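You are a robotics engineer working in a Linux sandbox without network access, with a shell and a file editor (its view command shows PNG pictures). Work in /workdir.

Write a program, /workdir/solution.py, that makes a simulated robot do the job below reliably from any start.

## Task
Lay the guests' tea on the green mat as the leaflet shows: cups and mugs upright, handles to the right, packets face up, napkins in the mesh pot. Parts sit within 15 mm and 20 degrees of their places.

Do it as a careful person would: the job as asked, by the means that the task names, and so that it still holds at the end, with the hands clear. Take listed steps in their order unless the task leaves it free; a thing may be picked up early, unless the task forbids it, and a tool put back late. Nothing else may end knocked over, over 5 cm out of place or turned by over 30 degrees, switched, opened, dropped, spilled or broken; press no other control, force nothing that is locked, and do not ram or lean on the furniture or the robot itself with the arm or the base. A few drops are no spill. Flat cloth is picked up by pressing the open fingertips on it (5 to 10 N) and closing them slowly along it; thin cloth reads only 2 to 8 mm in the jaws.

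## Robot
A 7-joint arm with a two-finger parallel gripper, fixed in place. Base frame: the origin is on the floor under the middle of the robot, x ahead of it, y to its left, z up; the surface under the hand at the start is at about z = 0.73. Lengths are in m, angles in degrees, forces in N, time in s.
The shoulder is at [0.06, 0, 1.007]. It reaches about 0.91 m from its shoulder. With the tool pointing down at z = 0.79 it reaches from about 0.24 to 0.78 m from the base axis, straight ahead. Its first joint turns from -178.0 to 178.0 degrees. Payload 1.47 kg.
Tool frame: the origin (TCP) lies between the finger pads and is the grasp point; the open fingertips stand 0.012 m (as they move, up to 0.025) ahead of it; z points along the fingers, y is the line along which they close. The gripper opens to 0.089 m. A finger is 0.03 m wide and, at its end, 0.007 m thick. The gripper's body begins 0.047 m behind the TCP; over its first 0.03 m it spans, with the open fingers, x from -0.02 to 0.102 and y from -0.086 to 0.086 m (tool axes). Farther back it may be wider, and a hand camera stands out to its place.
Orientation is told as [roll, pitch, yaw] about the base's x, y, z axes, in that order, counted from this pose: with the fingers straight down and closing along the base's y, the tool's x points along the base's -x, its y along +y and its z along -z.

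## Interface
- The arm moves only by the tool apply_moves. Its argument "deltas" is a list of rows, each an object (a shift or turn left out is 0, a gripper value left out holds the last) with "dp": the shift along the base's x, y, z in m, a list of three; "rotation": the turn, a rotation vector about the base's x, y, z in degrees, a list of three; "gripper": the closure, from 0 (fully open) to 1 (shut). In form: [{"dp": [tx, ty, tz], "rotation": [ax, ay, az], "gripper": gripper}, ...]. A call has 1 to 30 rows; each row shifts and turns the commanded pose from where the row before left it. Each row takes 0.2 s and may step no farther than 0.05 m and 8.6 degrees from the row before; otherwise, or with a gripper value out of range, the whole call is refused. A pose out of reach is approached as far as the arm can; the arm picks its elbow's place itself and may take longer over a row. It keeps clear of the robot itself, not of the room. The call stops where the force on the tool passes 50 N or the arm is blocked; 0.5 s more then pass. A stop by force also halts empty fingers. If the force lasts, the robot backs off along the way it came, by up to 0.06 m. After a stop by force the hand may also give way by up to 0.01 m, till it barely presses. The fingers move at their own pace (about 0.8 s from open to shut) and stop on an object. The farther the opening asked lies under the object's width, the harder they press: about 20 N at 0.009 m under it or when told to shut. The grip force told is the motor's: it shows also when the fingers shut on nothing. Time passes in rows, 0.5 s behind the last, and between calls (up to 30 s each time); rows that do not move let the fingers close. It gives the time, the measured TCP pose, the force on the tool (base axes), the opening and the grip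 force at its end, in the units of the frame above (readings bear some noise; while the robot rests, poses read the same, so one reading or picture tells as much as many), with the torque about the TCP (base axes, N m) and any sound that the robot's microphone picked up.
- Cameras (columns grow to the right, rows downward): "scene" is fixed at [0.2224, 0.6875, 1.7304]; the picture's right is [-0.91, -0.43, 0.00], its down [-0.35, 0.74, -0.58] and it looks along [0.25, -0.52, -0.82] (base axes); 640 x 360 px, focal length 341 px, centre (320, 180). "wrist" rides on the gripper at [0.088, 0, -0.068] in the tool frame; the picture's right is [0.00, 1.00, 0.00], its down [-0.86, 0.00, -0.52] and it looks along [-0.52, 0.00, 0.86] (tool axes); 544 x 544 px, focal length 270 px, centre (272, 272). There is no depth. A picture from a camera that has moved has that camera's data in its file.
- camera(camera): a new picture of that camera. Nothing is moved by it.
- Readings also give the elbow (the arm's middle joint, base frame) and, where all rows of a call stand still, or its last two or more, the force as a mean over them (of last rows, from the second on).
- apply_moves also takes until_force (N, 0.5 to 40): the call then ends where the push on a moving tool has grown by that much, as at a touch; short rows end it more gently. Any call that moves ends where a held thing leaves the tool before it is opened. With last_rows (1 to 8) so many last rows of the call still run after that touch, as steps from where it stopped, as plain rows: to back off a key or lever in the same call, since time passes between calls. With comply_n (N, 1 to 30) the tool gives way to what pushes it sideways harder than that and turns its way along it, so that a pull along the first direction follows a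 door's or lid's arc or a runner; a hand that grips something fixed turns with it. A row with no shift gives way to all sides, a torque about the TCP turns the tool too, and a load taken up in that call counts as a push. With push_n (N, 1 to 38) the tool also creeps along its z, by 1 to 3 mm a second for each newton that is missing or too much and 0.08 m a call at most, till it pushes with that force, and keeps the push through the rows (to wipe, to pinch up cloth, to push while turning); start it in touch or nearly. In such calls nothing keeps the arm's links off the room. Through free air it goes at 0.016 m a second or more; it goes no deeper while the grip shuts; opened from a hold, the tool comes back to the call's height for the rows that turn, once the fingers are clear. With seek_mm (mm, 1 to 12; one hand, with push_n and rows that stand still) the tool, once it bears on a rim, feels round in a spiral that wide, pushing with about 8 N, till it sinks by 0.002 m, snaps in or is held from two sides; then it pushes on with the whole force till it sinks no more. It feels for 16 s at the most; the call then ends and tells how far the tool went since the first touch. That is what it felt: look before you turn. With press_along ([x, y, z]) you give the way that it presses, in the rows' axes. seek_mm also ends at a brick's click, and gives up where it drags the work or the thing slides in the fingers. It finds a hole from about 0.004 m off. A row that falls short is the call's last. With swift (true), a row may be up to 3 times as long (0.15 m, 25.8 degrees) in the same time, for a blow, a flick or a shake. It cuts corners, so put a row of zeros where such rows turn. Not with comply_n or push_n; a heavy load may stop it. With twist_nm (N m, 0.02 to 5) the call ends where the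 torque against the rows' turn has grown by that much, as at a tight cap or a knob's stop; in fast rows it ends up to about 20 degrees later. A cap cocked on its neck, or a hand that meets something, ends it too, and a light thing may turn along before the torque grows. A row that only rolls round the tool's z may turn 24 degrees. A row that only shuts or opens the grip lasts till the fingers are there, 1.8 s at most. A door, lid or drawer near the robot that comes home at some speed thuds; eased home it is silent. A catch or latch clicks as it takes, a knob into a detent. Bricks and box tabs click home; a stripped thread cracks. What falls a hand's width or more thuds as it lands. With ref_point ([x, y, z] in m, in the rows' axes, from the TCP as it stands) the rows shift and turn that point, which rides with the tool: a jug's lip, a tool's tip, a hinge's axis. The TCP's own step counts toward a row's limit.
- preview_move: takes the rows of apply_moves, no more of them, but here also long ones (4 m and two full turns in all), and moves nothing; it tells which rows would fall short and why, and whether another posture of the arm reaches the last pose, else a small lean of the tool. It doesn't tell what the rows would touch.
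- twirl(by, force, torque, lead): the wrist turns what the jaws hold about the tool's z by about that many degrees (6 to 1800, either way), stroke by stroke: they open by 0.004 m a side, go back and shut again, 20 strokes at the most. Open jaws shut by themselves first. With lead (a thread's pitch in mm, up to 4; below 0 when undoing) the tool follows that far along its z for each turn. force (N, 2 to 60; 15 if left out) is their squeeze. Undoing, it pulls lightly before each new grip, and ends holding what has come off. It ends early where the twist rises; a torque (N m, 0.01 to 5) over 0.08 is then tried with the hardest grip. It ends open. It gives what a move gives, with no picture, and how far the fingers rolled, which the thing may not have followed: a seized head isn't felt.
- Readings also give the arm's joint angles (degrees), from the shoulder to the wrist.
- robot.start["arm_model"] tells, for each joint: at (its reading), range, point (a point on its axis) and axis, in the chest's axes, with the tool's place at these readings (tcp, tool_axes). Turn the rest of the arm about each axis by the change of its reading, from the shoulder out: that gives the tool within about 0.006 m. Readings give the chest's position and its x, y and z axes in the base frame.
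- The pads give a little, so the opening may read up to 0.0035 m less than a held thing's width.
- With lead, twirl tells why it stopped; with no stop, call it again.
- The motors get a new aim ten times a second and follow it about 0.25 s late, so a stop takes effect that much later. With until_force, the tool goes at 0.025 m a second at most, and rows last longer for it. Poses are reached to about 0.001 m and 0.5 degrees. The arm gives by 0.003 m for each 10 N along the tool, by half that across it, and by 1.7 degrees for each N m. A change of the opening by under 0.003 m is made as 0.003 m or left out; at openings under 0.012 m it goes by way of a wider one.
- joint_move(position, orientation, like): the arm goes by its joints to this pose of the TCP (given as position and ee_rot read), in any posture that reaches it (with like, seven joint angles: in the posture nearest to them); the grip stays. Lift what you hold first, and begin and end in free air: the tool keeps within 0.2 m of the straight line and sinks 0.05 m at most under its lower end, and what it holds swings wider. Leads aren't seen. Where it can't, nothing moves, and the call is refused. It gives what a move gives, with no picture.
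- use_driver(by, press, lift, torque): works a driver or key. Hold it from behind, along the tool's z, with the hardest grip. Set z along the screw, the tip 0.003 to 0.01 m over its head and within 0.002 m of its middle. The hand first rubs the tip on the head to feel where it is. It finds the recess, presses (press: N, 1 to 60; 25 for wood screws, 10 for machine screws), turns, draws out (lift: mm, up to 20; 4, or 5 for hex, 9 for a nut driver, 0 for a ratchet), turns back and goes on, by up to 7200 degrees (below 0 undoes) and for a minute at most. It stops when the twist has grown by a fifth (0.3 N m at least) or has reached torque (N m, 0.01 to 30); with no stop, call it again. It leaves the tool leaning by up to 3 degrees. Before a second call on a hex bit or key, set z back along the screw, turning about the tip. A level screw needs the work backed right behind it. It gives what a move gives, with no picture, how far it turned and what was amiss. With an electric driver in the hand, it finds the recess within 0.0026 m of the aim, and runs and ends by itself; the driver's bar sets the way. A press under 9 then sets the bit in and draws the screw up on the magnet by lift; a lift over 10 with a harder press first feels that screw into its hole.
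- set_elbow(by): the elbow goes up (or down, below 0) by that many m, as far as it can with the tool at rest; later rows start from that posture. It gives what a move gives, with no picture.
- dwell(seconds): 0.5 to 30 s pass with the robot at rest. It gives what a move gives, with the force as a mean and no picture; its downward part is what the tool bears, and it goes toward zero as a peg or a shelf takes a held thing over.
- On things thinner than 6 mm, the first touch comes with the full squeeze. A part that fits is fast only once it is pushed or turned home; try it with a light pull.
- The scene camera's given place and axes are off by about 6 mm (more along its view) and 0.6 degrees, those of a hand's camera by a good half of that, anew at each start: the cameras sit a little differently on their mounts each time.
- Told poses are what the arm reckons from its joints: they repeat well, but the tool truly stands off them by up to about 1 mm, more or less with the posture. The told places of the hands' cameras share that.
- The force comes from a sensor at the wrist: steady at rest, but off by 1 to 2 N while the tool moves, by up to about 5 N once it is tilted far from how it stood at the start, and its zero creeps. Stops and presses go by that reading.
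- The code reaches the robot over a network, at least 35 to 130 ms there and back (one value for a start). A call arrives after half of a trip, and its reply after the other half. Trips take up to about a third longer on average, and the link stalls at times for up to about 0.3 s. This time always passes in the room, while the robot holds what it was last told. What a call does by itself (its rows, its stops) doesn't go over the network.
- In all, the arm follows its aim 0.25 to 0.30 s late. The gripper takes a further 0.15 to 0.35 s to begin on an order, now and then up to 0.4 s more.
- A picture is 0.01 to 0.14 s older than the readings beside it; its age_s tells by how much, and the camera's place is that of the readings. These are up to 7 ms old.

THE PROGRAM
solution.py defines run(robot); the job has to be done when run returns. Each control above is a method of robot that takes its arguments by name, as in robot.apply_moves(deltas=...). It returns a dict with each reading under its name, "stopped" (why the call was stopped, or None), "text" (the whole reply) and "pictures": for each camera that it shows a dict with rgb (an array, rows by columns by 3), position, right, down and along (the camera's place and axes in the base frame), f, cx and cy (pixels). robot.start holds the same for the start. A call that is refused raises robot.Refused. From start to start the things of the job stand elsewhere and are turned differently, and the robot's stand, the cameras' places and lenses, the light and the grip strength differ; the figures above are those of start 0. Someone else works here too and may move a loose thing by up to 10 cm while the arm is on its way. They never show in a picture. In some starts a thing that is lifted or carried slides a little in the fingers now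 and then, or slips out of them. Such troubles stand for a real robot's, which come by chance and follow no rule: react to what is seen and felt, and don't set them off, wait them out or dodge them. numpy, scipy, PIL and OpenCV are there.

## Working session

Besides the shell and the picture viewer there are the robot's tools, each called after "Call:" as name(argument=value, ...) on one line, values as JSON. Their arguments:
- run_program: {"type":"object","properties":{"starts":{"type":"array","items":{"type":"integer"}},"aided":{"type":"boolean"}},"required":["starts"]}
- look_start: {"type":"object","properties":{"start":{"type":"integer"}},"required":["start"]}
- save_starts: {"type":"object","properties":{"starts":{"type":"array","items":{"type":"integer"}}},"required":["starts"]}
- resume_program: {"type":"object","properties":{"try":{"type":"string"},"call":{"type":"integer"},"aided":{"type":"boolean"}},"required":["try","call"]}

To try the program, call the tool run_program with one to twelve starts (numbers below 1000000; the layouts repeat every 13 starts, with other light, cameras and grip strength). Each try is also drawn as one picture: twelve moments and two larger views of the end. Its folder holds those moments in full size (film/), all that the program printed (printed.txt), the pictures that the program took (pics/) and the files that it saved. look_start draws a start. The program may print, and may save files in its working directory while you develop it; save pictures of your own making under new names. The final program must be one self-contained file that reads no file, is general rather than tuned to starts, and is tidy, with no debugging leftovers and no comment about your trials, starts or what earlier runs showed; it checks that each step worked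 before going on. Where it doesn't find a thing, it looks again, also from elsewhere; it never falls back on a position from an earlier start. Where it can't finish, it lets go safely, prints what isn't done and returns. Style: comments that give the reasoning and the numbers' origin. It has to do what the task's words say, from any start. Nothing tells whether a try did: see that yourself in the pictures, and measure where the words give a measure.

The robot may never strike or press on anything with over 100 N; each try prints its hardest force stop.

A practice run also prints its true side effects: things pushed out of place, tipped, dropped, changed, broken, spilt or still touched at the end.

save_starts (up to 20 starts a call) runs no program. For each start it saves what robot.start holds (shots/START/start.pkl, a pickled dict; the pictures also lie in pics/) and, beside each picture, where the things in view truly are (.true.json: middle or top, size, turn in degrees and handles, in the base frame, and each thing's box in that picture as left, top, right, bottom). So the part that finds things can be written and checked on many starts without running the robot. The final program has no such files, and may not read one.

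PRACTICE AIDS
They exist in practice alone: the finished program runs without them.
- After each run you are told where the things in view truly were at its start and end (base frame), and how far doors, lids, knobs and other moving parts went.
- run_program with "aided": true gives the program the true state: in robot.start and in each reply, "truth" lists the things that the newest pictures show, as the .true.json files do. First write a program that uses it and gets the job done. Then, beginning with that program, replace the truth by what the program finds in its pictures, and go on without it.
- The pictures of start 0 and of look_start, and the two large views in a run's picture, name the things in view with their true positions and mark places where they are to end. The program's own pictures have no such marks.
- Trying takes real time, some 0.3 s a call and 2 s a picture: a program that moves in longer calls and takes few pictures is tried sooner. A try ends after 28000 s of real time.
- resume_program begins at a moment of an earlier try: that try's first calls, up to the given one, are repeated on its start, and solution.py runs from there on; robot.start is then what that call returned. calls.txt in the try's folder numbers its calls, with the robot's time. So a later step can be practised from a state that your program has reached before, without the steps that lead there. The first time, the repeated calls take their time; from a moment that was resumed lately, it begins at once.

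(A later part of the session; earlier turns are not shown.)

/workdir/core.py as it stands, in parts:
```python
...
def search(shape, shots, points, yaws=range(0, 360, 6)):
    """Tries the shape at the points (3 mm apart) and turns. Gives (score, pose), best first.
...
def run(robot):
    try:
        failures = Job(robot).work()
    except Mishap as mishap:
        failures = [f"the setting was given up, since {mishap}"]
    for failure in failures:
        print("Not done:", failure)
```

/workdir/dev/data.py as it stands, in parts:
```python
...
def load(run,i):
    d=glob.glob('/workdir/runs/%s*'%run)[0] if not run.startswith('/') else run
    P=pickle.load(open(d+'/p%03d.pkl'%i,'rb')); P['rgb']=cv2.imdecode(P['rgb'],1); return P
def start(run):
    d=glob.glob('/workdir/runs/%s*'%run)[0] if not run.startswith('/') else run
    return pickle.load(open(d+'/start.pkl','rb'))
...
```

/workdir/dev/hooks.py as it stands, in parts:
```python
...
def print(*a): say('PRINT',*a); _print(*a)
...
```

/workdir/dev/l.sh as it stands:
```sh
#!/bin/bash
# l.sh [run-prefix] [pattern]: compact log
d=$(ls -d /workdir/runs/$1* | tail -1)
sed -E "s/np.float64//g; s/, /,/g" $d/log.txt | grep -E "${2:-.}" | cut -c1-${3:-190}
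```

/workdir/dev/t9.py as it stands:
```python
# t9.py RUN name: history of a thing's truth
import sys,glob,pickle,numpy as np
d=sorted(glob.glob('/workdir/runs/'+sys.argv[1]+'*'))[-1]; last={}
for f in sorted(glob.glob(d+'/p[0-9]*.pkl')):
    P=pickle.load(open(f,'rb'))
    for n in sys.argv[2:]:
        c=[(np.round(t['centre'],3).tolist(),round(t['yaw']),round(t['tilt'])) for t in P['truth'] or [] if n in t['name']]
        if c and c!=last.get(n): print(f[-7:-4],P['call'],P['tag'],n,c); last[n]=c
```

```bash
cd /workdir && for r in 28 31 32 34 36 38; do echo == $r; dev/l.sh 017_start$r 'LOOK|PRINT|FETCH|DRAW|NOT' 130 | grep -A2 -B1 'PRINT mishap fetch' | grep -v '^--' | sed 's/the arm stopped (stopped in//; s/PRINT mishap fetch//; s/: the held.*/ LEFT/' | awk '!s[$0]++ || /LEFT|close|met/' | head -48; done; dev/l.sh 017_start31 . 230 | grep -B3 'fell short' | head -8
```

```text
== 28
FETCH cup [0.006 0.    0.035] yaw -0 lean 30
 cup |  row 5 LEFT
LOOK cup 1 (-0.090 0.380 -0.004 -153) ERR [1.1 0.9] dyaw -3 tilt 180 foot 0.734
FETCH cup [-0.    -0.     0.037] yaw 180 lean 0
FETCH pot [0.    0.    0.073] yaw 0 lean 0
 pot |  row 6 LEFT
PRINT mishap look pot | it is not to be seen
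PRINT mishap hunt pot | it is nowhere to be seen
== 31
FETCH purple packet [0.    0.    0.024] yaw 0 lean 0
 purple packet |  row 5 LEFT
LOOK purple packet 0 (0.069 -0.455 -0.004 13) ERR [-0.7  0.2] dyaw 0 tilt 0 foot 0.730
FETCH blue packet [0.    0.    0.024] yaw 0 lean 0
 blue packet | the fingers met something
LOOK blue packet 0 (0.017 -0.288 -0.004 1) ERR [-0.4 -0. ] dyaw 2 tilt 0 foot 0.730
 blue packet |  row 6 LEFT
LOOK blue packet 0 (0.080 -0.150 0.000 9) ERR [-0.6 -0.3] dyaw -1 tilt 0 foot 0.734
 blue packet |  row 7 LEFT
LOOK blue packet 0 (0.082 -0.120 0.000 6) ERR [-0.2 -0.5] dyaw 1 tilt 0 foot 0.734
FETCH mug [0.006 0.    0.047] yaw -0 lean 30
 mug |  row 6 LEFT
LOOK mug 1 (-0.051 0.133 0.000 121) ERR [1.5 1.4] dyaw 3 tilt 180 foot 0.734
FETCH saucer [ 0.044 -0.044  0.03 ] yaw 45 lean 45
 saucer | the arm stopped (it fell short)
LOOK saucer 0 (-0.101 -0.264 -0.004 -0) ERR [-0.1  0.4] dyaw 0 tilt 0 foot 0.730
FETCH saucer [ 0.044 -0.044  0.03 ] yaw -135 lean 45
== 32
FETCH mug [0.006 0.    0.047] yaw -0 lean 30
 mug |  row 6 LEFT
LOOK mug 2 (-0.120 0.110 0.000 122) ERR [-11.8  22.4] dyaw -91 tilt 90 foot 0.728
FETCH mug [-0.019  0.     0.046] yaw -0 lean 30
FETCH spoon [-0.006 -0.006  0.028] yaw 135 lean 45
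 spoon | the jaws did not close on it
LOOK spoon 0 (0.321 0.256 -0.004 -132) ERR [0.5 0. ] dyaw 2 tilt 0 foot 0.730
DRAW spoon True
 spoon | the jaws did not close on it
LOOK spoon 0 (0.310 0.257 -0.004 -137) ERR [1.4 1.2] dyaw 2 tilt 0 foot 0.730
FETCH spoon [ 0.016 -0.006  0.028] yaw 135 lean 45
 spoon | the jaws did not close on it
LOOK spoon 0 (0.308 0.252 -0.004 -144) ERR [-1.4 -0.3] dyaw -0 tilt 0 foot 0.730
 spoon | the jaws did not close on it
LOOK spoon 0 (-0.077 0.483 -0.004 -173) ERR [-0.7  0.2] dyaw 0 tilt 0 foot 0.730
FETCH spoon [-0.042  0.     0.025] yaw 0 lean 0
FETCH spoon [ 0.017 -0.004  0.028] yaw 150 lean 45
 spoon | the jaws did not close on it
LOOK spoon 0 (0.315 0.268 -0.004 -165) ERR [2.2 2. ] dyaw -0 tilt 0 foot 0.730
FETCH spoon [ 0.018 -0.002  0.028] yaw 165 lean 45
 spoon |  row 5 LEFT
LOOK spoon 0 (0.307 0.281 -0.004 -148) ERR [-1.   0.3] dyaw -0 tilt 178 foot 0.727
 spoon |  row 8 LEFT
LOOK spoon 0 (0.301 0.253 -0.004 -126) ERR [1.5 0.4] dyaw 2 tilt 0 foot 0.730
FETCH spoon [-0.009 -0.002  0.029] yaw 150 lean 30
 spoon | the jaws did not close on it
LOOK spoon 0 (0.288 0.254 -0.004 -136) ERR [2.2 0.5] dyaw 1 tilt 0 foot 0.730
FETCH spoon [ 0.012 -0.002  0.029] yaw 135 lean 30
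 spoon | the jaws did not close on it
LOOK spoon 0 (0.286 0.252 -0.004 -143) ERR [-0.7 -0.8] dyaw 0 tilt 0 foot 0.730
 spoon | the jaws did not close on it
LOOK spoon 0 (0.287 0.260 -0.004 -152) ERR [-0.7 -0.6] dyaw 0 tilt 0 foot 0.730
FETCH spoon [ 0.007 -0.     0.029] yaw 180 lean 30
== 34
FETCH orange packet [0.    0.    0.024] yaw 0 lean 0
 orange packet |  row 5 LEFT
LOOK orange packet 0 (0.109 -0.028 0.000 -1) ERR [ 0.3 -0.6] dyaw -2 tilt 0 foot 0.734
FETCH purple packet [0.    0.    0.024] yaw 0 lean 0
 purple packet |  row 4 LEFT
LOOK purple packet 0 (0.103 -0.457 -0.004 31) ERR [-1.1 -1.2] dyaw -0 tilt 0 foot 0.730
FETCH pot [0.    0.    0.073] yaw 60 lean 30
 pot |  row 9 LEFT
LOOK pot 0 (0.258 0.275 -0.004 0) ERR [ 0.7 -3.2] dyaw 0 tilt 0 foot 0.730
FETCH pot [0.    0.    0.073] yaw 60 lean 15
== 36
FETCH spoon [0.004 0.    0.025] yaw 0 lean 0
 spoon |  row 5 LEFT
LOOK spoon 0 (0.085 0.130 0.000 -109) ERR [ 0.1 -0.2] dyaw -0 tilt 0 foot 0.734
FETCH orange packet [0.    0.    0.024] yaw 0 lean 0
 orange packet | the fingers met something
LOOK orange packet 0 (0.055 -0.374 -0.004 -0) ERR [-1.1  0.5] dyaw 2 tilt 0 foot 0.730
FETCH orange packet [-0.015  0.     0.024] yaw 0 lean 0
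FETCH cup [0.006 0.    0.035] yaw -0 lean 30
 cup |  row 7 LEFT
LOOK cup 2 (-0.058 0.245 -0.004 73) ERR [16.  20.1] dyaw -102 tilt 104 foot 0.706
FETCH cup [-0.01   0.     0.046] yaw -0 lean 30
== 38
FETCH cup [0.    0.    0.044] yaw 0 lean 0
 cup | the fingers met something
LOOK cup 0 (-0.046 -0.393 -0.004 44) ERR [ 0.3 -0.9] dyaw 0 tilt 0 foot 0.730
  #444 set_e n0 t838 p[0.4017,-0.3087,0.9166] F[2.3,0.1,0.4] w0.0155/0 q[-176,-65,92,85,54,120,-149]  
  #445 apply n11 t840 p[0.4119,-0.2993,0.8163] F[2.0,-0.1,0.5] w0.0155/0 q[-173,-77,97,85,57,114,-140]  
  #446 set_e n0 t842 p[0.4121,-0.2995,0.8166] F[1.8,0.2,0.2] w0.0155/0 q[-175,-65,110,86,46,104,-134]  
PRINT mishap fetch saucer | the arm stopped (it fell short)
```

```bash
cd /workdir && dev/l.sh 017_start31 . 150 | awk '/#43[0-9] /{f=1} /#45[3-9] /{f=0} f' | sed -E 's/F\[[^]]*\] //'; echo; for r in 27 28 31 32 34 36 38; do python3 - <<E
import re
L=[l for l in open('/workdir/runs/017_start$r/log.txt') if ' q[' in l]
import numpy as np
Q=np.array([eval(re.search(r' q(\[[^]]*\])',l).group(1)) for l in L]); n=[l.split()[0] for l in L]
bad=[n[i] for i in range(len(Q)) if abs(Q[i,2])>45 or Q[i,5]<12 or abs(Q[i,4])>120]
print($r,'n',len(Q),'set_elbow',sum('set_e' in l for l in L),'joint',sum('joint' in l for l in L),'bad',len(bad),bad[:12])
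E
done
```

```text
  #430 set_e n0 t812 p[0.5112,-0.0269,0.9189] w0.0888/0 q[-129,2,120,128,17,53,-111]  
  #431 apply n10 t814 p[0.442,-0.1902,0.9077] w0.0888/0 q[-137,4,105,128,13,57,-131]  
  #432 set_e n0 t815 p[0.4422,-0.1897,0.9077] w0.0888/0 q[-137,4,105,128,13,57,-131]  
  #433 apply n10 t818 p[0.3269,-0.2966,0.8975] w0.0888/0 q[-154,-8,99,126,18,68,-155]  
  #434 set_e n0 t819 p[0.3271,-0.2965,0.8975] w0.0888/0 q[-154,-8,99,126,18,68,-155]  
  #435 pic 47 look saucer
  finds [(1.0,0,'(-0.100 -0.264 -0.004 -0)')]
LOOK saucer 0 (-0.100 -0.264 -0.004 -0) ERR [0.2 0.4] dyaw 0 tilt 0 foot 0.730
FETCH saucer [ 0.044 -0.044  0.03 ] yaw 45 lean 45
  #436 apply n1 g t822 p[0.3271,-0.2965,0.8975] w0.0155/0 q[-154,-8,99,126,18,68,-155]  
  #437 apply n11 t825 p[0.3577,-0.3082,0.9142] w0.0155/0 q[-170,-20,110,115,32,80,-157]  
  #438 set_e n0 t826 p[0.3577,-0.3081,0.9143] w0.0155/0 q[-174,-16,115,115,29,78,-154]  
  #439 apply n11 t829 p[0.3747,-0.3214,0.9148] w0.0155/0 q[-175,-49,98,100,52,106,-160]  
  #440 set_e n0 t830 p[0.3748,-0.3212,0.9146] w0.0155/0 q[-175,-49,98,100,52,106,-160]  
  #441 apply n11 t833 p[0.387,-0.3167,0.916] w0.0155/0 q[-175,-61,91,94,58,116,-160]  
  #442 set_e n0 t834 p[0.3867,-0.3168,0.9161] w0.0155/0 q[-175,-59,93,94,57,115,-159]  
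  #443 apply n11 t837 p[0.4016,-0.3088,0.9165] w0.0155/0 q[-176,-65,92,85,54,120,-149]  
  #444 set_e n0 t838 p[0.4017,-0.3087,0.9166] w0.0155/0 q[-176,-65,92,85,54,120,-149]  
  #445 apply n11 t840 p[0.4119,-0.2993,0.8163] w0.0155/0 q[-173,-77,97,85,57,114,-140]  
  #446 set_e n0 t842 p[0.4121,-0.2995,0.8166] w0.0155/0 q[-175,-65,110,86,46,104,-134]  
PRINT mishap fetch saucer | the arm stopped (it fell short)
  #447 apply n12 t844 p[0.4139,-0.2984,0.9505] w0.0155/0 q[-175,-67,90,75,48,126,-139]  
  #448 set_e n0 t845 p[0.4134,-0.2985,0.9506] w0.0155/0 q[-176,-63,94,75,45,124,-137]  
  #449 apply n9 t848 p[0.3867,-0.133,0.9968] w0.0155/0 q[-139,-58,77,102,41,125,-132]  
  #450 set_e n0 t849 p[0.3868,-0.1331,0.997] w0.0155/0 q[-158,-7,126,107,12,103,-94]  
  #451 apply n9 t852 p[0.3613,0.0327,1.044] w0.0155/0 q[-144,17,140,119,12,100,-62]  
  #452 set_e n0 t853 p[0.3612,0.0326,1.044] w0.0155/0 q[-144,17,139,119,12,100,-62]  

27 n 1409 set_elbow 263 joint 1 bad 11 ['#1', '#2', '#372', '#373', '#374', '#375', '#376', '#414', '#415', '#416', '#1551']
28 n 1927 set_elbow 478 joint 1 bad 21 ['#10', '#370', '#372', '#373', '#375', '#590', '#591', '#592', '#593', '#594', '#595', '#596']
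31 n 774 set_elbow 187 joint 2 bad 99 ['#1', '#2', '#234', '#235', '#236', '#354', '#355', '#356', '#368', '#369', '#370', '#371']
32 n 906 set_elbow 178 joint 1 bad 9 ['#155', '#156', '#158', '#258', '#392', '#475', '#743', '#744', '#745']
34 n 650 set_elbow 135 joint 1 bad 22 ['#280', '#281', '#282', '#283', '#284', '#353', '#354', '#356', '#357', '#404', '#405', '#406']
36 n 678 set_elbow 168 joint 1 bad 39 ['#1', '#212', '#228', '#229', '#230', '#257', '#258', '#259', '#260', '#264', '#265', '#266']
38 n 646 set_elbow 169 joint 1 bad 8 ['#126', '#279', '#281', '#282', '#373', '#441', '#577', '#579']
```

```bash
cd /workdir; python3 -c "
import pickle;s=pickle.load(open('runs/017_start31/start.pkl','rb'));print(s['arm_model']['range'])"
```

```text
[[-175.0, 175.0], [-116.0, 118.0], [-175.0, 175.0], [-3.0, 181.0], [-175.0, 175.0], [-95.0, 178.0], [-175.0, 175.0]]
```

```bash
cd /workdir && dev/l.sh 017_start31 . 150 | awk '/#35[1-9] /{f=1} /#38[2-9] /{f=0} f' | sed -E 's/F\[[^]]*\] //; s/w0.0[0-9\/]* //; s/apply//' | grep -v finds | cut -c1-90; echo; dev/l.sh 017_start36 . 150 | awk '/#25[5-9] /{f=1} /#27[2-9] /{f=0} f' | sed -E 's/F\[[^]]*\] //; s/w0.0[0-9\/]* //; s/apply//' | grep -v finds| cut -c1-90
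```

```text
  #351  n1 g t667 p[0.3706,0.171,0.7807] q[38,6,4,146,-46,44,-40]  
DELIVER (-0.047 0.084 0.029 -60)
  #352  n12 t671 p[0.3989,0.1859,0.8614] q[33,-2,0,137,-11,53,-44]  
  #353  n12 t674 p[0.4003,0.184,0.8607] q[26,-15,3,158,2,21,-2]  
  #354  n12 t677 p[0.3868,0.1746,0.8608] q[-20,-30,66,160,-38,24,107]  
  #355 set_e n0 t679 p[0.3871,0.1754,0.8611] q[-1,-17,47,157,-58,35,122]  
  #356  n11 t682 p[0.3543,0.1583,0.7941] q[9,31,52,136,-67,91,168]  
  #357 set_e n0 t683 p[0.3542,0.1583,0.7939] q[24,24,36,137,-62,83,165]  
  #358  n1 u t684 p[0.3543,0.1579,0.7807] q[24,27,35,136,-63,83,167]  
  #359  n13 u t686 p[0.354,0.158,0.7696] q[25,29,34,136,-64,83,168] stopped in row 9: the 
  #360  n1 g t688 p[0.354,0.158,0.7696] q[25,29,34,136,-64,83,168]  
  #361  n7 t690 p[0.3605,0.1504,0.7714] q[-4,0,33,155,-26,27,113]  
  #362 set_e n0 t691 p[0.3604,0.1504,0.7711] q[-4,0,33,155,-27,27,113]  
  #363  n6 t693 p[0.365,0.1424,0.7731] q[-14,8,24,147,38,43,38]  
  #364 set_e n0 t694 p[0.3649,0.1427,0.7731] q[-14,8,25,147,38,43,39]  
  #365  n1 g t695 p[0.3646,0.1426,0.7732] q[-14,8,24,147,38,44,39]  
DELIVER (-0.050 0.090 0.036 -177)
  #366  n12 t699 p[0.3475,0.171,0.8184] q[-8,-10,35,154,27,39,64]  
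  #367 set_e n0 t700 p[0.3478,0.171,0.8185] q[-8,-10,35,154,27,39,64]  
  #368  n11 t702 p[0.3275,0.1531,0.8181] q[-14,-22,55,160,7,36,92]  
  #369 set_e n0 t704 p[0.3274,0.1534,0.818] q[-6,-19,46,160,0,36,98]  
  #370  n11 t707 p[0.3504,0.1392,0.8187] q[-33,-16,80,153,-30,44,129]  
  #371 set_e n0 t708 p[0.3502,0.139,0.8187] q[-29,-11,76,152,-36,47,133]  
  #372  n11 t710 p[0.3555,0.1581,0.8002] q[-60,-35,119,142,-27,54,138]  
  #373 set_e n0 t712 p[0.3555,0.1578,0.8002] q[-103,-19,161,139,-49,68,156]  
  #374  n1 u t713 p[0.3559,0.1583,0.7874] q[-102,-21,161,139,-49,66,156]  
  #375  n13 u t715 p[0.3562,0.1581,0.7786] q[-89,-26,147,139,-44,61,153] stopped in row 7:
  #376  n1 g t717 p[0.3562,0.1581,0.7786] q[-89,-26,147,139,-44,61,153]  
  #377  n4 t718 p[0.3554,0.1578,0.8391] q[-84,-14,143,140,-46,70,150]  
  #378 set_e n0 t719 p[0.3556,0.1581,0.8389] q[-84,-14,143,140,-46,70,150]  
  #379  n1 g t720 p[0.3555,0.1581,0.8389] q[-84,-14,143,140,-46,70,150]  
  #380  n12 t724 p[0.3577,0.1781,0.8695] q[-82,1,140,144,-52,70,150]  
  #381 set_e n0 t724 p[0.3578,0.1781,0.8695] q[-82,1,140,144,-52,70,150]  

  #255  n11 t469 p[0.4687,0.0656,0.8295] q[44,3,-34,139,2,38,-17]  
  #256 set_e n0 t470 p[0.4684,0.0659,0.8294] q[44,3,-34,139,2,38,-17]  
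  #257  n11 t473 p[0.5015,-0.031,0.8295] q[44,11,-48,133,13,40,25]  
  #258 set_e n0 t474 p[0.5015,-0.0305,0.8297] q[44,11,-48,133,13,40,25]  
  #259  n11 t477 p[0.5103,-0.1171,0.8096] q[38,22,-54,128,28,42,56]  
  #260 set_e n0 t478 p[0.511,-0.1158,0.8091] q[31,19,-46,128,21,40,60]  
  #261  n1 u t479 p[0.5106,-0.1166,0.7964] q[30,21,-44,128,24,39,59]  
  #262  n13 u t481 p[0.5113,-0.1169,0.7851] q[28,23,-43,128,26,37,57] stopped in row 9: th
  #263  n1 g t482 p[0.5113,-0.1169,0.7851] q[28,23,-43,128,26,37,57]  
  #264  n3 t484 p[0.5112,-0.1161,0.8447] q[34,14,-49,127,15,44,65]  
  #265 set_e n0 t484 p[0.5112,-0.1165,0.8444] q[34,14,-49,127,15,45,64]  
  #266  n1 g t486 p[0.511,-0.1165,0.8453] q[34,14,-49,127,15,45,65]  
  #267  n10 t488 p[0.5109,-0.0722,0.8909] q[43,6,-51,126,-2,52,83]  
  #268 set_e n0 t489 p[0.5109,-0.0725,0.8908] q[43,6,-51,126,-2,52,83]  
  #269  n9 t492 p[0.511,-0.0509,0.9316] q[48,-1,-48,125,-20,58,102]  
  #270 set_e n0 t493 p[0.5109,-0.051,0.9314] q[48,-1,-48,125,-20,58,102]  
  #271 pic 31 look mug
LOOK mug 0 (0.085 -0.151 0.000 -88) ERR [-0.2  0.2] dyaw 0 tilt 0 foot 0.734
```

```bash
cd /workdir && grep -h CPU runs/017_*/log.txt | cut -c1-260; cat dev/crop.py; python3 dev/t9.py 017_start32 spoon | tail -22 | cut -c1-130; python3 dev/t9.py 017_start28 'mesh pot' | head
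```

```text
CPU {'strain': 36.4, 'route': 36.1, 'note': 14.1, 'finds': 28.3, 'survey': 23.5, 'views': 7.3, 'view': 12.7, 'look': 38.1, 'transfer': 37.5, 'still_there': 0.6, 'seize': 0.1, 'fetch': 3.6, 'deliver': 13.0, 'recover': 0.0, 'draw_near': 3.4} 176
CPU {'strain': 27.6, 'route': 28.9, 'note': 6.8, 'finds': 61.0, 'survey': 23.4, 'views': 26.3, 'view': 6.2, 'look': 16.4, 'transfer': 12.6, 'still_there': 0.4, 'seize': 0.0, 'fetch': 1.8, 'deliver': 9.6, 'recover': 0.0} 162
CPU {'strain': 13.8, 'route': 22.3, 'note': 8.1, 'finds': 23.0, 'survey': 23.7, 'views': 3.5, 'view': 6.3, 'look': 20.0, 'transfer': 13.3, 'still_there': 0.3, 'seize': 0.0, 'fetch': 2.1, 'deliver': 9.5, 'recover': 0.0} 84
CPU {'strain': 64.6, 'route': 50.5, 'note': 10.3, 'finds': 23.0, 'survey': 22.7, 'views': 4.7, 'view': 9.9, 'look': 26.8, 'transfer': 38.4, 'still_there': 0.4, 'seize': 0.0, 'fetch': 1.9, 'deliver': 9.8, 'recover': 0.0, 'draw_near': 9.8} 195
CPU {'strain': 11.5, 'route': 18.6, 'note': 7.5, 'finds': 23.1, 'survey': 23.9, 'views': 3.0, 'view': 5.4, 'look': 18.7, 'transfer': 11.1, 'still_there': 0.3, 'seize': 0.0, 'fetch': 1.8, 'recover': 0.0, 'deliver': 8.3} 76
CPU {'strain': 12.8, 'route': 18.8, 'note': 7.5, 'finds': 22.7, 'survey': 23.3, 'views': 3.1, 'view': 5.6, 'look': 18.7, 'transfer': 11.7, 'still_there': 0.3, 'seize': 0.0, 'fetch': 1.7, 'recover': 0.0, 'deliver': 8.5} 78
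CPU {'strain': 9.9, 'route': 16.1, 'note': 7.0, 'finds': 22.6, 'survey': 24.4, 'views': 2.8, 'view': 5.0, 'look': 16.8, 'transfer': 9.5, 'still_there': 0.3, 'seize': 0.0, 'fetch': 1.5, 'deliver': 8.1, 'recover': 0.0} 70
# crop.py name size id... : crops round the nearest thing of that name, with the model's marks
import sys; sys.path.insert(0,'/workdir/dev')
from t3 import *
def get(i):
    r,n=i.split(':'); r=r.replace('_','_start'); return load(r,int(n))
if __name__=='__main__':
    name=[k for k in SH if sys.argv[1] in k][0]; size=float(sys.argv[2]); ims=[]; marks=os.environ.get('M') if (os:=__import__('os')) else 0
    for i in sys.argv[3:]:
        P=get(i)
        if P.get('cal') and P['cal'][0] is not None: mat,mo,ti=P['cal']
        else:
            d=glob.glob('/workdir/runs/%s*'%i.split(':')[0].replace('_','_start'))[0]; mat,mo=pickle.load(open('/tmp/cal.pkl','rb'))[d]; ti=tint_of([shot(load(d,k),mo) for k in range(4)],mat)
        s=shot(P,mo,ti); t=min([t for t in P['truth'] if t['name']==name],key=lambda t:norm(s.pixels(np.array([t['centre']]))[0]-(272,200)))
        c=s.pixels(np.array([t['centre']]))[0]; h=size*s.focal/norm(s.pose[:3,3]-t['centre']); k=160/h
        A=np.array([[k,0,160-k*c[0]],[0,k,160-k*c[1]]]); im=cv2.warpAffine(P['rgb'],A,(320,320),flags=cv2.INTER_CUBIC)
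        im=np.clip(im*(215/np.percentile(im,98)),0,255).astype(np.uint8)
        if marks:
            sh=SH[name][shape_of(t)]
            for m,col in zip(sh.round_marks+sh.marks,itertools.cycle([(255,0,0),(0,255,0),(0,0,255),(255,0,255),(255,255,0),(0,255,255)])):
                for q in s.pixels(apply(truth_pose(t),m.probes[0]))@A[:,:2].T+A[:,2]: cv2.circle(im,tuple(int(x) for x in q.round()),1,col,-1)
        cv2.putText(im,i,(3,12),0,.4,(255,255,0),1); ims.append(im)
    sheet(ims,5)
054 552 look pot spoon [([0.448, 0.567, 0.733], -173, 0), ([0.862, 0.335, 0.733], -124, 0)]
055 557 look spoon spoon [([0.448, 0.567, 0.733], -173, 0), ([0.862, 0.335, 0.733], -124, 0), ([0.661, 0.479, 0.735], -90, 0)]
057 571 look spoon spoon [([0.448, 0.567, 0.733], -173, 0), ([0.858, 0.336, 0.733], -125, 0), ([0.661, 0.479, 0.735], -90, 0)]
060 589 look spoon spoon [([0.448, 0.567, 0.733], -173, 0), ([0.853, 0.338, 0.733], -125, 0), ([0.661, 0.479, 0.735], -90, 0)]
063 607 look spoon spoon [([0.448, 0.567, 0.733], -173, 0), ([0.847, 0.341, 0.733], -126, 0), ([0.661, 0.479, 0.735], -90, 0)]
066 624 look spoon spoon [([0.448, 0.567, 0.733], -173, 0), ([0.846, 0.343, 0.733], -134, 0), ([0.661, 0.479, 0.735], -90, 0)]
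068 637 look spoon spoon [([0.448, 0.567, 0.733], -173, 0), ([0.842, 0.344, 0.733], -132, 0), ([0.661, 0.479, 0.735], -90, 0)]
071 655 look spoon spoon [([0.448, 0.567, 0.733], -173, 0), ([0.833, 0.345, 0.733], -133, 0), ([0.661, 0.479, 0.735], -90, 0)]
074 671 look spoon spoon [([0.448, 0.567, 0.733], -173, 0), ([0.834, 0.343, 0.733], -138, 0), ([0.661, 0.479, 0.735], -90, 0)]
076 687 look spoon spoon [([0.448, 0.567, 0.733], -173, 0), ([0.835, 0.339, 0.733], -143, 0), ([0.661, 0.479, 0.735], -90, 0)]
077 706 look spoon spoon [([0.448, 0.567, 0.733], -173, 0), ([0.837, 0.344, 0.733], -153, 0)]
079 738 look spoon spoon [([0.451, 0.152, 0.737], 0, 0), ([0.837, 0.344, 0.733], -153, 0)]
091 850 look spoon spoon [([0.451, 0.152, 0.737], 0, 0), ([0.837, 0.344, 0.733], -153, 0), ([0.661, 0.479, 0.735], -90, 0)]
092 865 look spoon spoon [([0.451, 0.152, 0.737], 0, 0), ([0.839, 0.353, 0.733], -165, 0), ([0.661, 0.479, 0.735], -90, 0)]
093 882 look spoon spoon [([0.451, 0.152, 0.737], 0, 0), ([0.834, 0.368, 0.732], -148, 178), ([0.661, 0.479, 0.735], -90, 0)]
096 900 look spoon spoon [([0.451, 0.152, 0.737], 0, 0), ([0.825, 0.339, 0.733], -127, 0), ([0.661, 0.479, 0.735], -90, 0)]
098 914 look spoon spoon [([0.451, 0.152, 0.737], 0, 0), ([0.813, 0.34, 0.733], -128, 0), ([0.661, 0.479, 0.735], -90, 0)]
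101 933 look spoon spoon [([0.451, 0.152, 0.737], 0, 0), ([0.812, 0.34, 0.733], -137, 0), ([0.661, 0.479, 0.735], -90, 0)]
103 947 look spoon spoon [([0.451, 0.152, 0.737], 0, 0), ([0.813, 0.34, 0.733], -143, 0), ([0.661, 0.479, 0.735], -90, 0)]
104 965 look spoon spoon [([0.451, 0.152, 0.737], 0, 0), ([0.814, 0.347, 0.733], -152, 0), ([0.661, 0.479, 0.735], -90, 0)]
105 987 look spoon spoon [([0.451, 0.152, 0.737], 0, 0), ([0.56, -0.207, 0.733], -135, 0)]
107 1012 look spoon spoon [([0.451, 0.152, 0.737], 0, 0), ([0.452, -0.094, 0.737], 0, 0)]
000 3 survey mesh pot [([0.559, 0.371, 0.774], 173, 0)]
066 716 look pot mesh pot [([0.598, 0.301, 0.766], 179, 90)]
```

```bash
cd /workdir && cat dev/t3.py | head -40; cat dev/show.py; python3 - <<'E'
import pickle,cv2,numpy as np
ims=[]
def crop(run,n,c,size):
    P=pickle.load(open(f'runs/{run}/p{n:03d}.pkl','rb')); im=cv2.imdecode(P['rgb'],1)
    R=np.column_stack([P['right'],P['down'],P['along']]); l=(np.array(c)-P['position'])@R; p=l[:2]/l[2]*P['f']+272; k=200/(size*P['f']/l[2])
    im=cv2.warpAffine(im,np.array([[k,0,200-k*p[0]],[0,k,200-k*p[1]]]),(400,400),flags=cv2.INTER_CUBIC); im=np.clip(im*(225/np.percentile(im,99.5)),0,255).astype(np.uint8)
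    cv2.putText(im,f'{run[-2:]}:{n}',(3,14),0,.5,(0,255,255),1); ims.append(im[...,::-1])
for n in (93,94,95): crop('017_start32',n,(.834,.368,.732),.075)
crop('017_start32',92,(.839,.353,.732),.075); crop('017_start32',96,(.825,.339,.732),.075); crop('017_start32',107,(.452,-.094,.737),.075)
for n in (66,67,68): crop('017_start28',n,(.598,.301,.766),.11)
cv2.imwrite('view/s.png',np.vstack([np.hstack(ims[i:i+3]) for i in (0,3,6)]))
E
```

```text
# scores at the true poses and false finds, in look/fetch pictures of runs: t3.py RUN.. [-k kind]
import sys,time,warnings; sys.path.insert(0,'/workdir/dev'); warnings.simplefilter('ignore')
from data import *
SH={'orange snack packet':PACKETS['orange'],'blue snack packet':PACKETS['blue'],'purple snack packet':PACKETS['purple'],'brass spoon':SPOON,'napkin bundle':NAPKINS,'banded saucer':SAUCER,'small mesh pot':POT,'banded mug':MUG,'banded cup':CUP}
def shape_of(t):
    sh=SH[t['name']]
    if t['name'] in('banded mug','banded cup'): return 0 if t['tilt']<20 else 1 if t['tilt']>160 else 2
    if t['name']=='napkin bundle': return 1 if 60<t['tilt']<120 else 0
    return 0
def pics(runs,tags=('look','fetch')):
    for r in runs:
        for d in sorted(glob.glob('/workdir/runs/%s*'%r)):
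            for f in sorted(glob.glob(d+'/p[0-9]*.pkl')):
                P=pickle.load(open(f,'rb'))
                if P['tag'].split(' ')[0] in tags and P.get('cal') and P['truth']:
                    P['rgb']=cv2.imdecode(P['rgb'],1); P['id']=d.split('/')[-1][:3]+'_'+d.split('start')[-1]+':'+f[-7:-4]; yield P
if __name__=='__main__':
    a=sys.argv[1:]; kind=''
    if '-k' in a: i=a.index('-k'); kind=a[i+1]; del a[i:i+2]
    R={}; F={}
    for P in pics(a):
        tag,name=P['tag'].split(' ',1)
        if kind not in name: continue
        mat,mo,ti=P['cal']; s=shot(P,mo,ti); T=[t for t in P['truth'] if t['name'] in SH and SH[t['name']][0].name==name]
        if not T: continue
        aim=lambda t:norm(s.pixels(np.array([t['centre']]))[0]-(272,200))
        t=min(T,key=aim); i=shape_of(t); sh=SH[t['name']][i]; tp=truth_pose(t)
        if aim(t)>150 or (name in('cup','mug') and i==2): continue
        if sh is not NAPKINS[0] and name!='cup': tp[2,3]=mat[2,3]-.004*(np.abs((inverse(mat)@tp)[:2,3])>MAT_HALF).any()
        sc,p=polish(sh,[s],tp); e=inverse(tp)@p
        R.setdefault((name,i,tag),[]).append((sc,e[0,3]*1e3,e[1,3]*1e3,bearing(e[:,0]),P['id'],[round(float(m.score([s],p[None])[0]),2) for m in sh.round_marks+sh.marks]))
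        if tag=='look':
            pts=grid(shift(*tp[:3,3]),.14,.14,.003).reshape(-1,3); pts[:,2]=mat[2,3]-.002
            for k,h in enumerate(SH[t['name']][:2]):
                if h is NAPKINS[0]: continue
                for c,q in search(h,[s],pts):
                    if c>.6 and all(apart(q,truth_pose(x))>.012 or shape_of(x)!=k for x in T):
                        n=min(P['truth'],key=lambda x:norm(np.array(x['centre'][:2])-q[:2,3]))
                        F.setdefault((name,k),[]).append((round(float(c),2),P['id'],n['name'][-12:],int(n['tilt']),round(norm(np.array(n['centre'][:2])-q[:2,3])*1e3)))
    np.set_printoptions(precision=2,suppress=True,linewidth=200)
import sys,pickle,glob,numpy as np,cv2
# show.py rundir cols scale idx...   (idx may be run:idx)
d=sys.argv[1]; cols=int(sys.argv[2]); sc=float(sys.argv[3])
ims=[]
for i in sys.argv[4:] or range(len(glob.glob(d+'/p[0-9]*.pkl'))):
    dd=d
    if ':' in str(i): dd,i=i.split(':'); dd=glob.glob('/workdir/runs/%s*'%dd)[0]
    P=pickle.load(open(dd+'/p%03d.pkl'%int(i),'rb')); im=cv2.imdecode(P['rgb'],1)
    if im.shape[0]==544: im=im[:460][::-1,::-1]
    else: im=cv2.resize(im,(544,306)); im=np.vstack([im,np.zeros((154,544,3),np.uint8)])
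    im=cv2.resize(np.ascontiguousarray(im),None,fx=sc,fy=sc,interpolation=cv2.INTER_AREA if sc<1 else cv2.INTER_CUBIC)
    im=np.clip(255*(im/255.)**0.8,0,255).astype(np.uint8)
    cv2.putText(im,'%s %s %s'%(dd.split('/')[-1][:3],i,P.get('tag','')),(4,14),0,0.45,(255,255,0),1); ims.append(im)
while len(ims)%cols: ims.append(np.zeros_like(ims[0]))
cv2.imwrite('/workdir/view/s.png',np.vstack([np.hstack(ims[i:i+cols]) for i in range(0,len(ims),cols)])[:,:,::-1])
```

View /workdir/view/s.png

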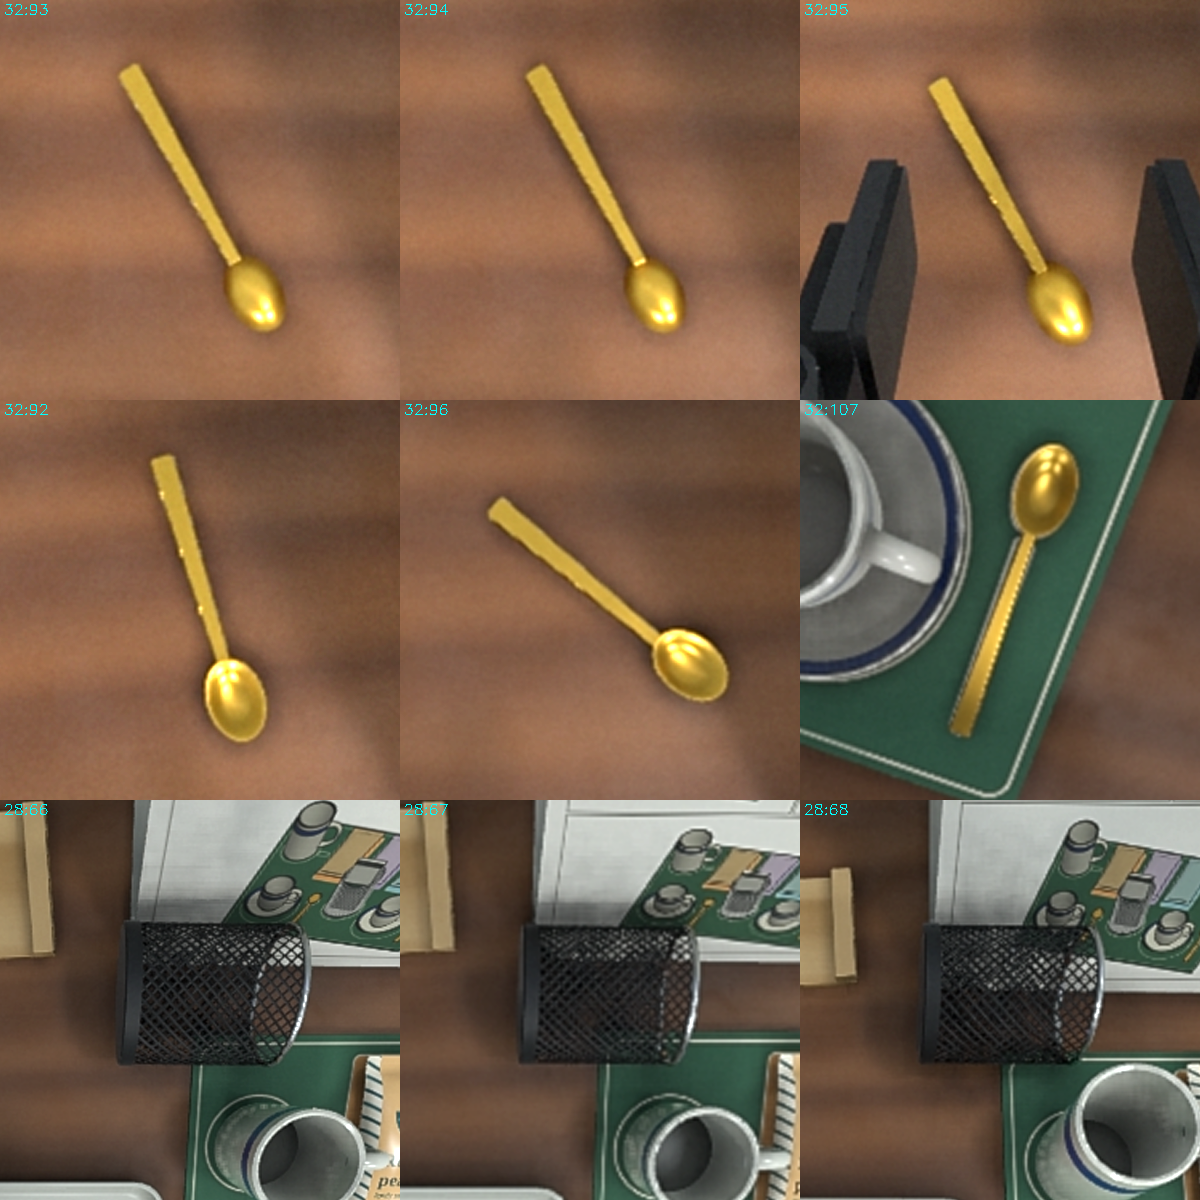

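```bash
cd /workdir && dev/l.sh 017_start32 . 135 | awk '/#55[7-9] /{f=1} /#69[0-9] /{f=0} f' | grep -E 'LOOK|FETCH|DRAW|PRINT|NOT| u t| g t' | sed -E 's/q\[[^]]*\] //; s/apply//; s/stopped in row ([0-9]+).*/S\1/; s/PRINT mishap fetch spoon//; s/dyaw.*//' | cut -c1-100 | head -90
```

```text
LOOK spoon 0 (0.338 0.249 -0.004 -123) ERR [1.6 1.4] 
  #558  n1 g t1044 p[0.7666,0.334,0.8751] F[-0.1,0.8,-0.2] w0.0000/23  
  #563  n4 u t1055 p[0.8354,0.3049,0.7727] F[-0.1,2.1,0.2] w0.0000/23  
  #564  n12 u t1057 p[0.8353,0.3061,0.7639] F[0.1,1.5,0.9] w0.0000/22 S7
  #565  n8 u t1063 p[0.7054,0.3582,0.7631] F[-0.2,1.6,-0.1] w0.0000/23  
DRAW spoon True
  #568  n1 g t1067 p[0.7055,0.3587,0.8135] F[-0.1,1.6,-0.4] w0.0887/0  
LOOK spoon 0 (0.332 0.249 -0.004 -126) ERR [-0.6  0.2] 
  #575  n1 g t1084 p[0.7597,0.3334,0.8748] F[0.1,0.8,-0.1] w0.0000/23  
  #579  n4 u t1092 p[0.8268,0.3157,0.7681] F[0.0,1.8,-0.2] w0.0000/23  
  #580  n12 u t1094 p[0.827,0.3157,0.76] F[-0.5,2.1,0.6] w0.0000/23 S7
  #581  n8 u t1100 p[0.6968,0.3679,0.7592] F[0.0,1.8,-0.2] w0.0000/22  
DRAW spoon True
  #584  n1 g t1104 p[0.6969,0.3685,0.8088] F[-0.4,1.7,-0.2] w0.0884/0  
LOOK spoon 0 (0.329 0.251 -0.004 -124) ERR [2.1 0.2] 
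  #593  n1 g t1125 p[0.7583,0.3433,0.8763] F[0.0,0.6,0.2] w0.0000/20  
  #599  n4 u t1134 p[0.8267,0.3081,0.7726] F[0.3,1.0,0.2] w0.0000/20  
  #600  n12 u t1136 p[0.8265,0.3087,0.7639] F[-0.3,1.6,0.8] w0.0000/22 S7
  #601  n8 u t1142 p[0.697,0.3601,0.7634] F[0.2,1.9,-0.2] w0.0000/19  
DRAW spoon True
  #604  n1 g t1147 p[0.6971,0.3603,0.8131] F[-0.3,1.6,0.0] w0.0887/0  
LOOK spoon 0 (0.322 0.254 -0.004 -124) ERR [0.8 0.1] 
FETCH spoon [-0.006 -0.006  0.028] yaw 135 lean 45
  #611  n1 g t1165 p[0.7494,0.3391,0.8764] F[-0.3,1.2,0.2] w0.0472/0  
  #615  n4 u t1174 p[0.8457,0.3486,0.7759] F[0.1,1.5,0.3] w0.0472/0  
  #616  n12 u t1177 p[0.8464,0.3482,0.7573] F[-0.4,1.6,0.8] w0.0472/0 S12
  #618  n1 g t1179 p[0.8468,0.3487,0.7621] F[-0.3,1.3,2.7] w0.0000/22  
  #619  n1 g t1180 p[0.8461,0.3484,0.7591] F[0.2,1.2,0.0] w0.0481/0  
 | the jaws did not close on it
  #621  n1 g t1184 p[0.846,0.3485,0.8393] F[0.1,1.4,-0.1] w0.0887/0  
LOOK spoon 0 (0.321 0.256 -0.004 -132) ERR [0.5 0. ] 
  #625  n1 g t1197 p[0.7511,0.3227,0.8762] F[0.0,1.0,0.2] w0.0000/22  
  #629  n4 u t1205 p[0.8142,0.3248,0.771] F[-0.3,1.4,-0.1] w0.0000/22  
  #630  n12 u t1207 p[0.8144,0.3253,0.7614] F[-0.7,1.5,0.4] w0.0000/22 S8
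  #631  n8 u t1213 p[0.6838,0.3759,0.7605] F[-0.1,1.4,-0.1] w0.0000/21  
DRAW spoon True
  #633  n1 g t1216 p[0.6836,0.3762,0.8111] F[-0.2,1.2,0.3] w0.0887/0  
LOOK spoon 0 (0.317 0.258 -0.004 -131) ERR [1.  0.6] 
  #641  n1 g t1237 p[0.7516,0.3113,0.8739] F[0.3,1.4,0.3] w0.0000/22  
  #647  n4 u t1247 p[0.8114,0.3207,0.7715] F[-0.1,1.9,-0.2] w0.0000/23  
  #648  n12 u t1249 p[0.8104,0.3211,0.7637] F[0.2,1.3,0.7] w0.0000/23 S6
  #649  n8 u t1255 p[0.672,0.336,0.7633] F[-0.3,1.4,-0.1] w0.0000/22  
DRAW spoon True
  #652  n1 g t1260 p[0.6715,0.3362,0.813] F[-0.4,1.4,-0.2] w0.0884/0  
LOOK spoon 0 (0.309 0.259 -0.004 -131) ERR [1.8 0.5] 
FETCH spoon [-0.006 -0.006  0.028] yaw 135 lean 45
  #658  n1 g t1277 p[0.7419,0.3183,0.875] F[0.0,0.9,-0.4] w0.0472/0  
  #662  n4 u t1285 p[0.8351,0.3542,0.7753] F[-0.3,1.6,0.0] w0.0472/0  
  #663  n12 u t1288 p[0.8348,0.3531,0.7573] F[-0.5,1.3,0.3] w0.0472/0 S11
  #665  n1 g t1290 p[0.835,0.3539,0.7618] F[0.1,1.4,2.8] w0.0000/22  
  #666  n1 g t1292 p[0.8347,0.3532,0.7596] F[-0.2,1.4,-0.1] w0.0472/0  
 | the jaws did not close on it
  #668  n1 g t1295 p[0.8349,0.3532,0.8395] F[0.0,1.4,0.0] w0.0884/0  
LOOK spoon 0 (0.310 0.257 -0.004 -137) ERR [1.4 1.2] 
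FETCH spoon [ 0.016 -0.006  0.028] yaw 135 lean 45
  #672  n1 g t1309 p[0.737,0.3387,0.876] F[0.0,0.8,-0.2] w0.0475/0  
  #677  n4 u t1318 p[0.8196,0.3375,0.7755] F[-0.3,1.6,0.0] w0.0475/0  
  #678  n12 u t1320 p[0.8194,0.3377,0.7571] F[0.0,1.7,0.3] w0.0475/0 S12
  #681  n1 g t1323 p[0.8199,0.338,0.7618] F[0.7,1.3,2.9] w0.0000/23  
  #682  n1 g t1325 p[0.8196,0.3379,0.7591] F[-0.1,1.8,0.1] w0.0472/0  
 | the jaws did not close on it
  #685  n1 g t1329 p[0.8196,0.3383,0.8396] F[-0.1,1.7,-0.3] w0.0884/0  
LOOK spoon 0 (0.308 0.252 -0.004 -144) ERR [-1.4 -0.3] 
FETCH spoon [ 0.016 -0.006  0.028] yaw 135 lean 45
  #688  n1 g t1341 p[0.7376,0.3473,0.876] F[-0.3,0.9,0.2] w0.0475/0  
```

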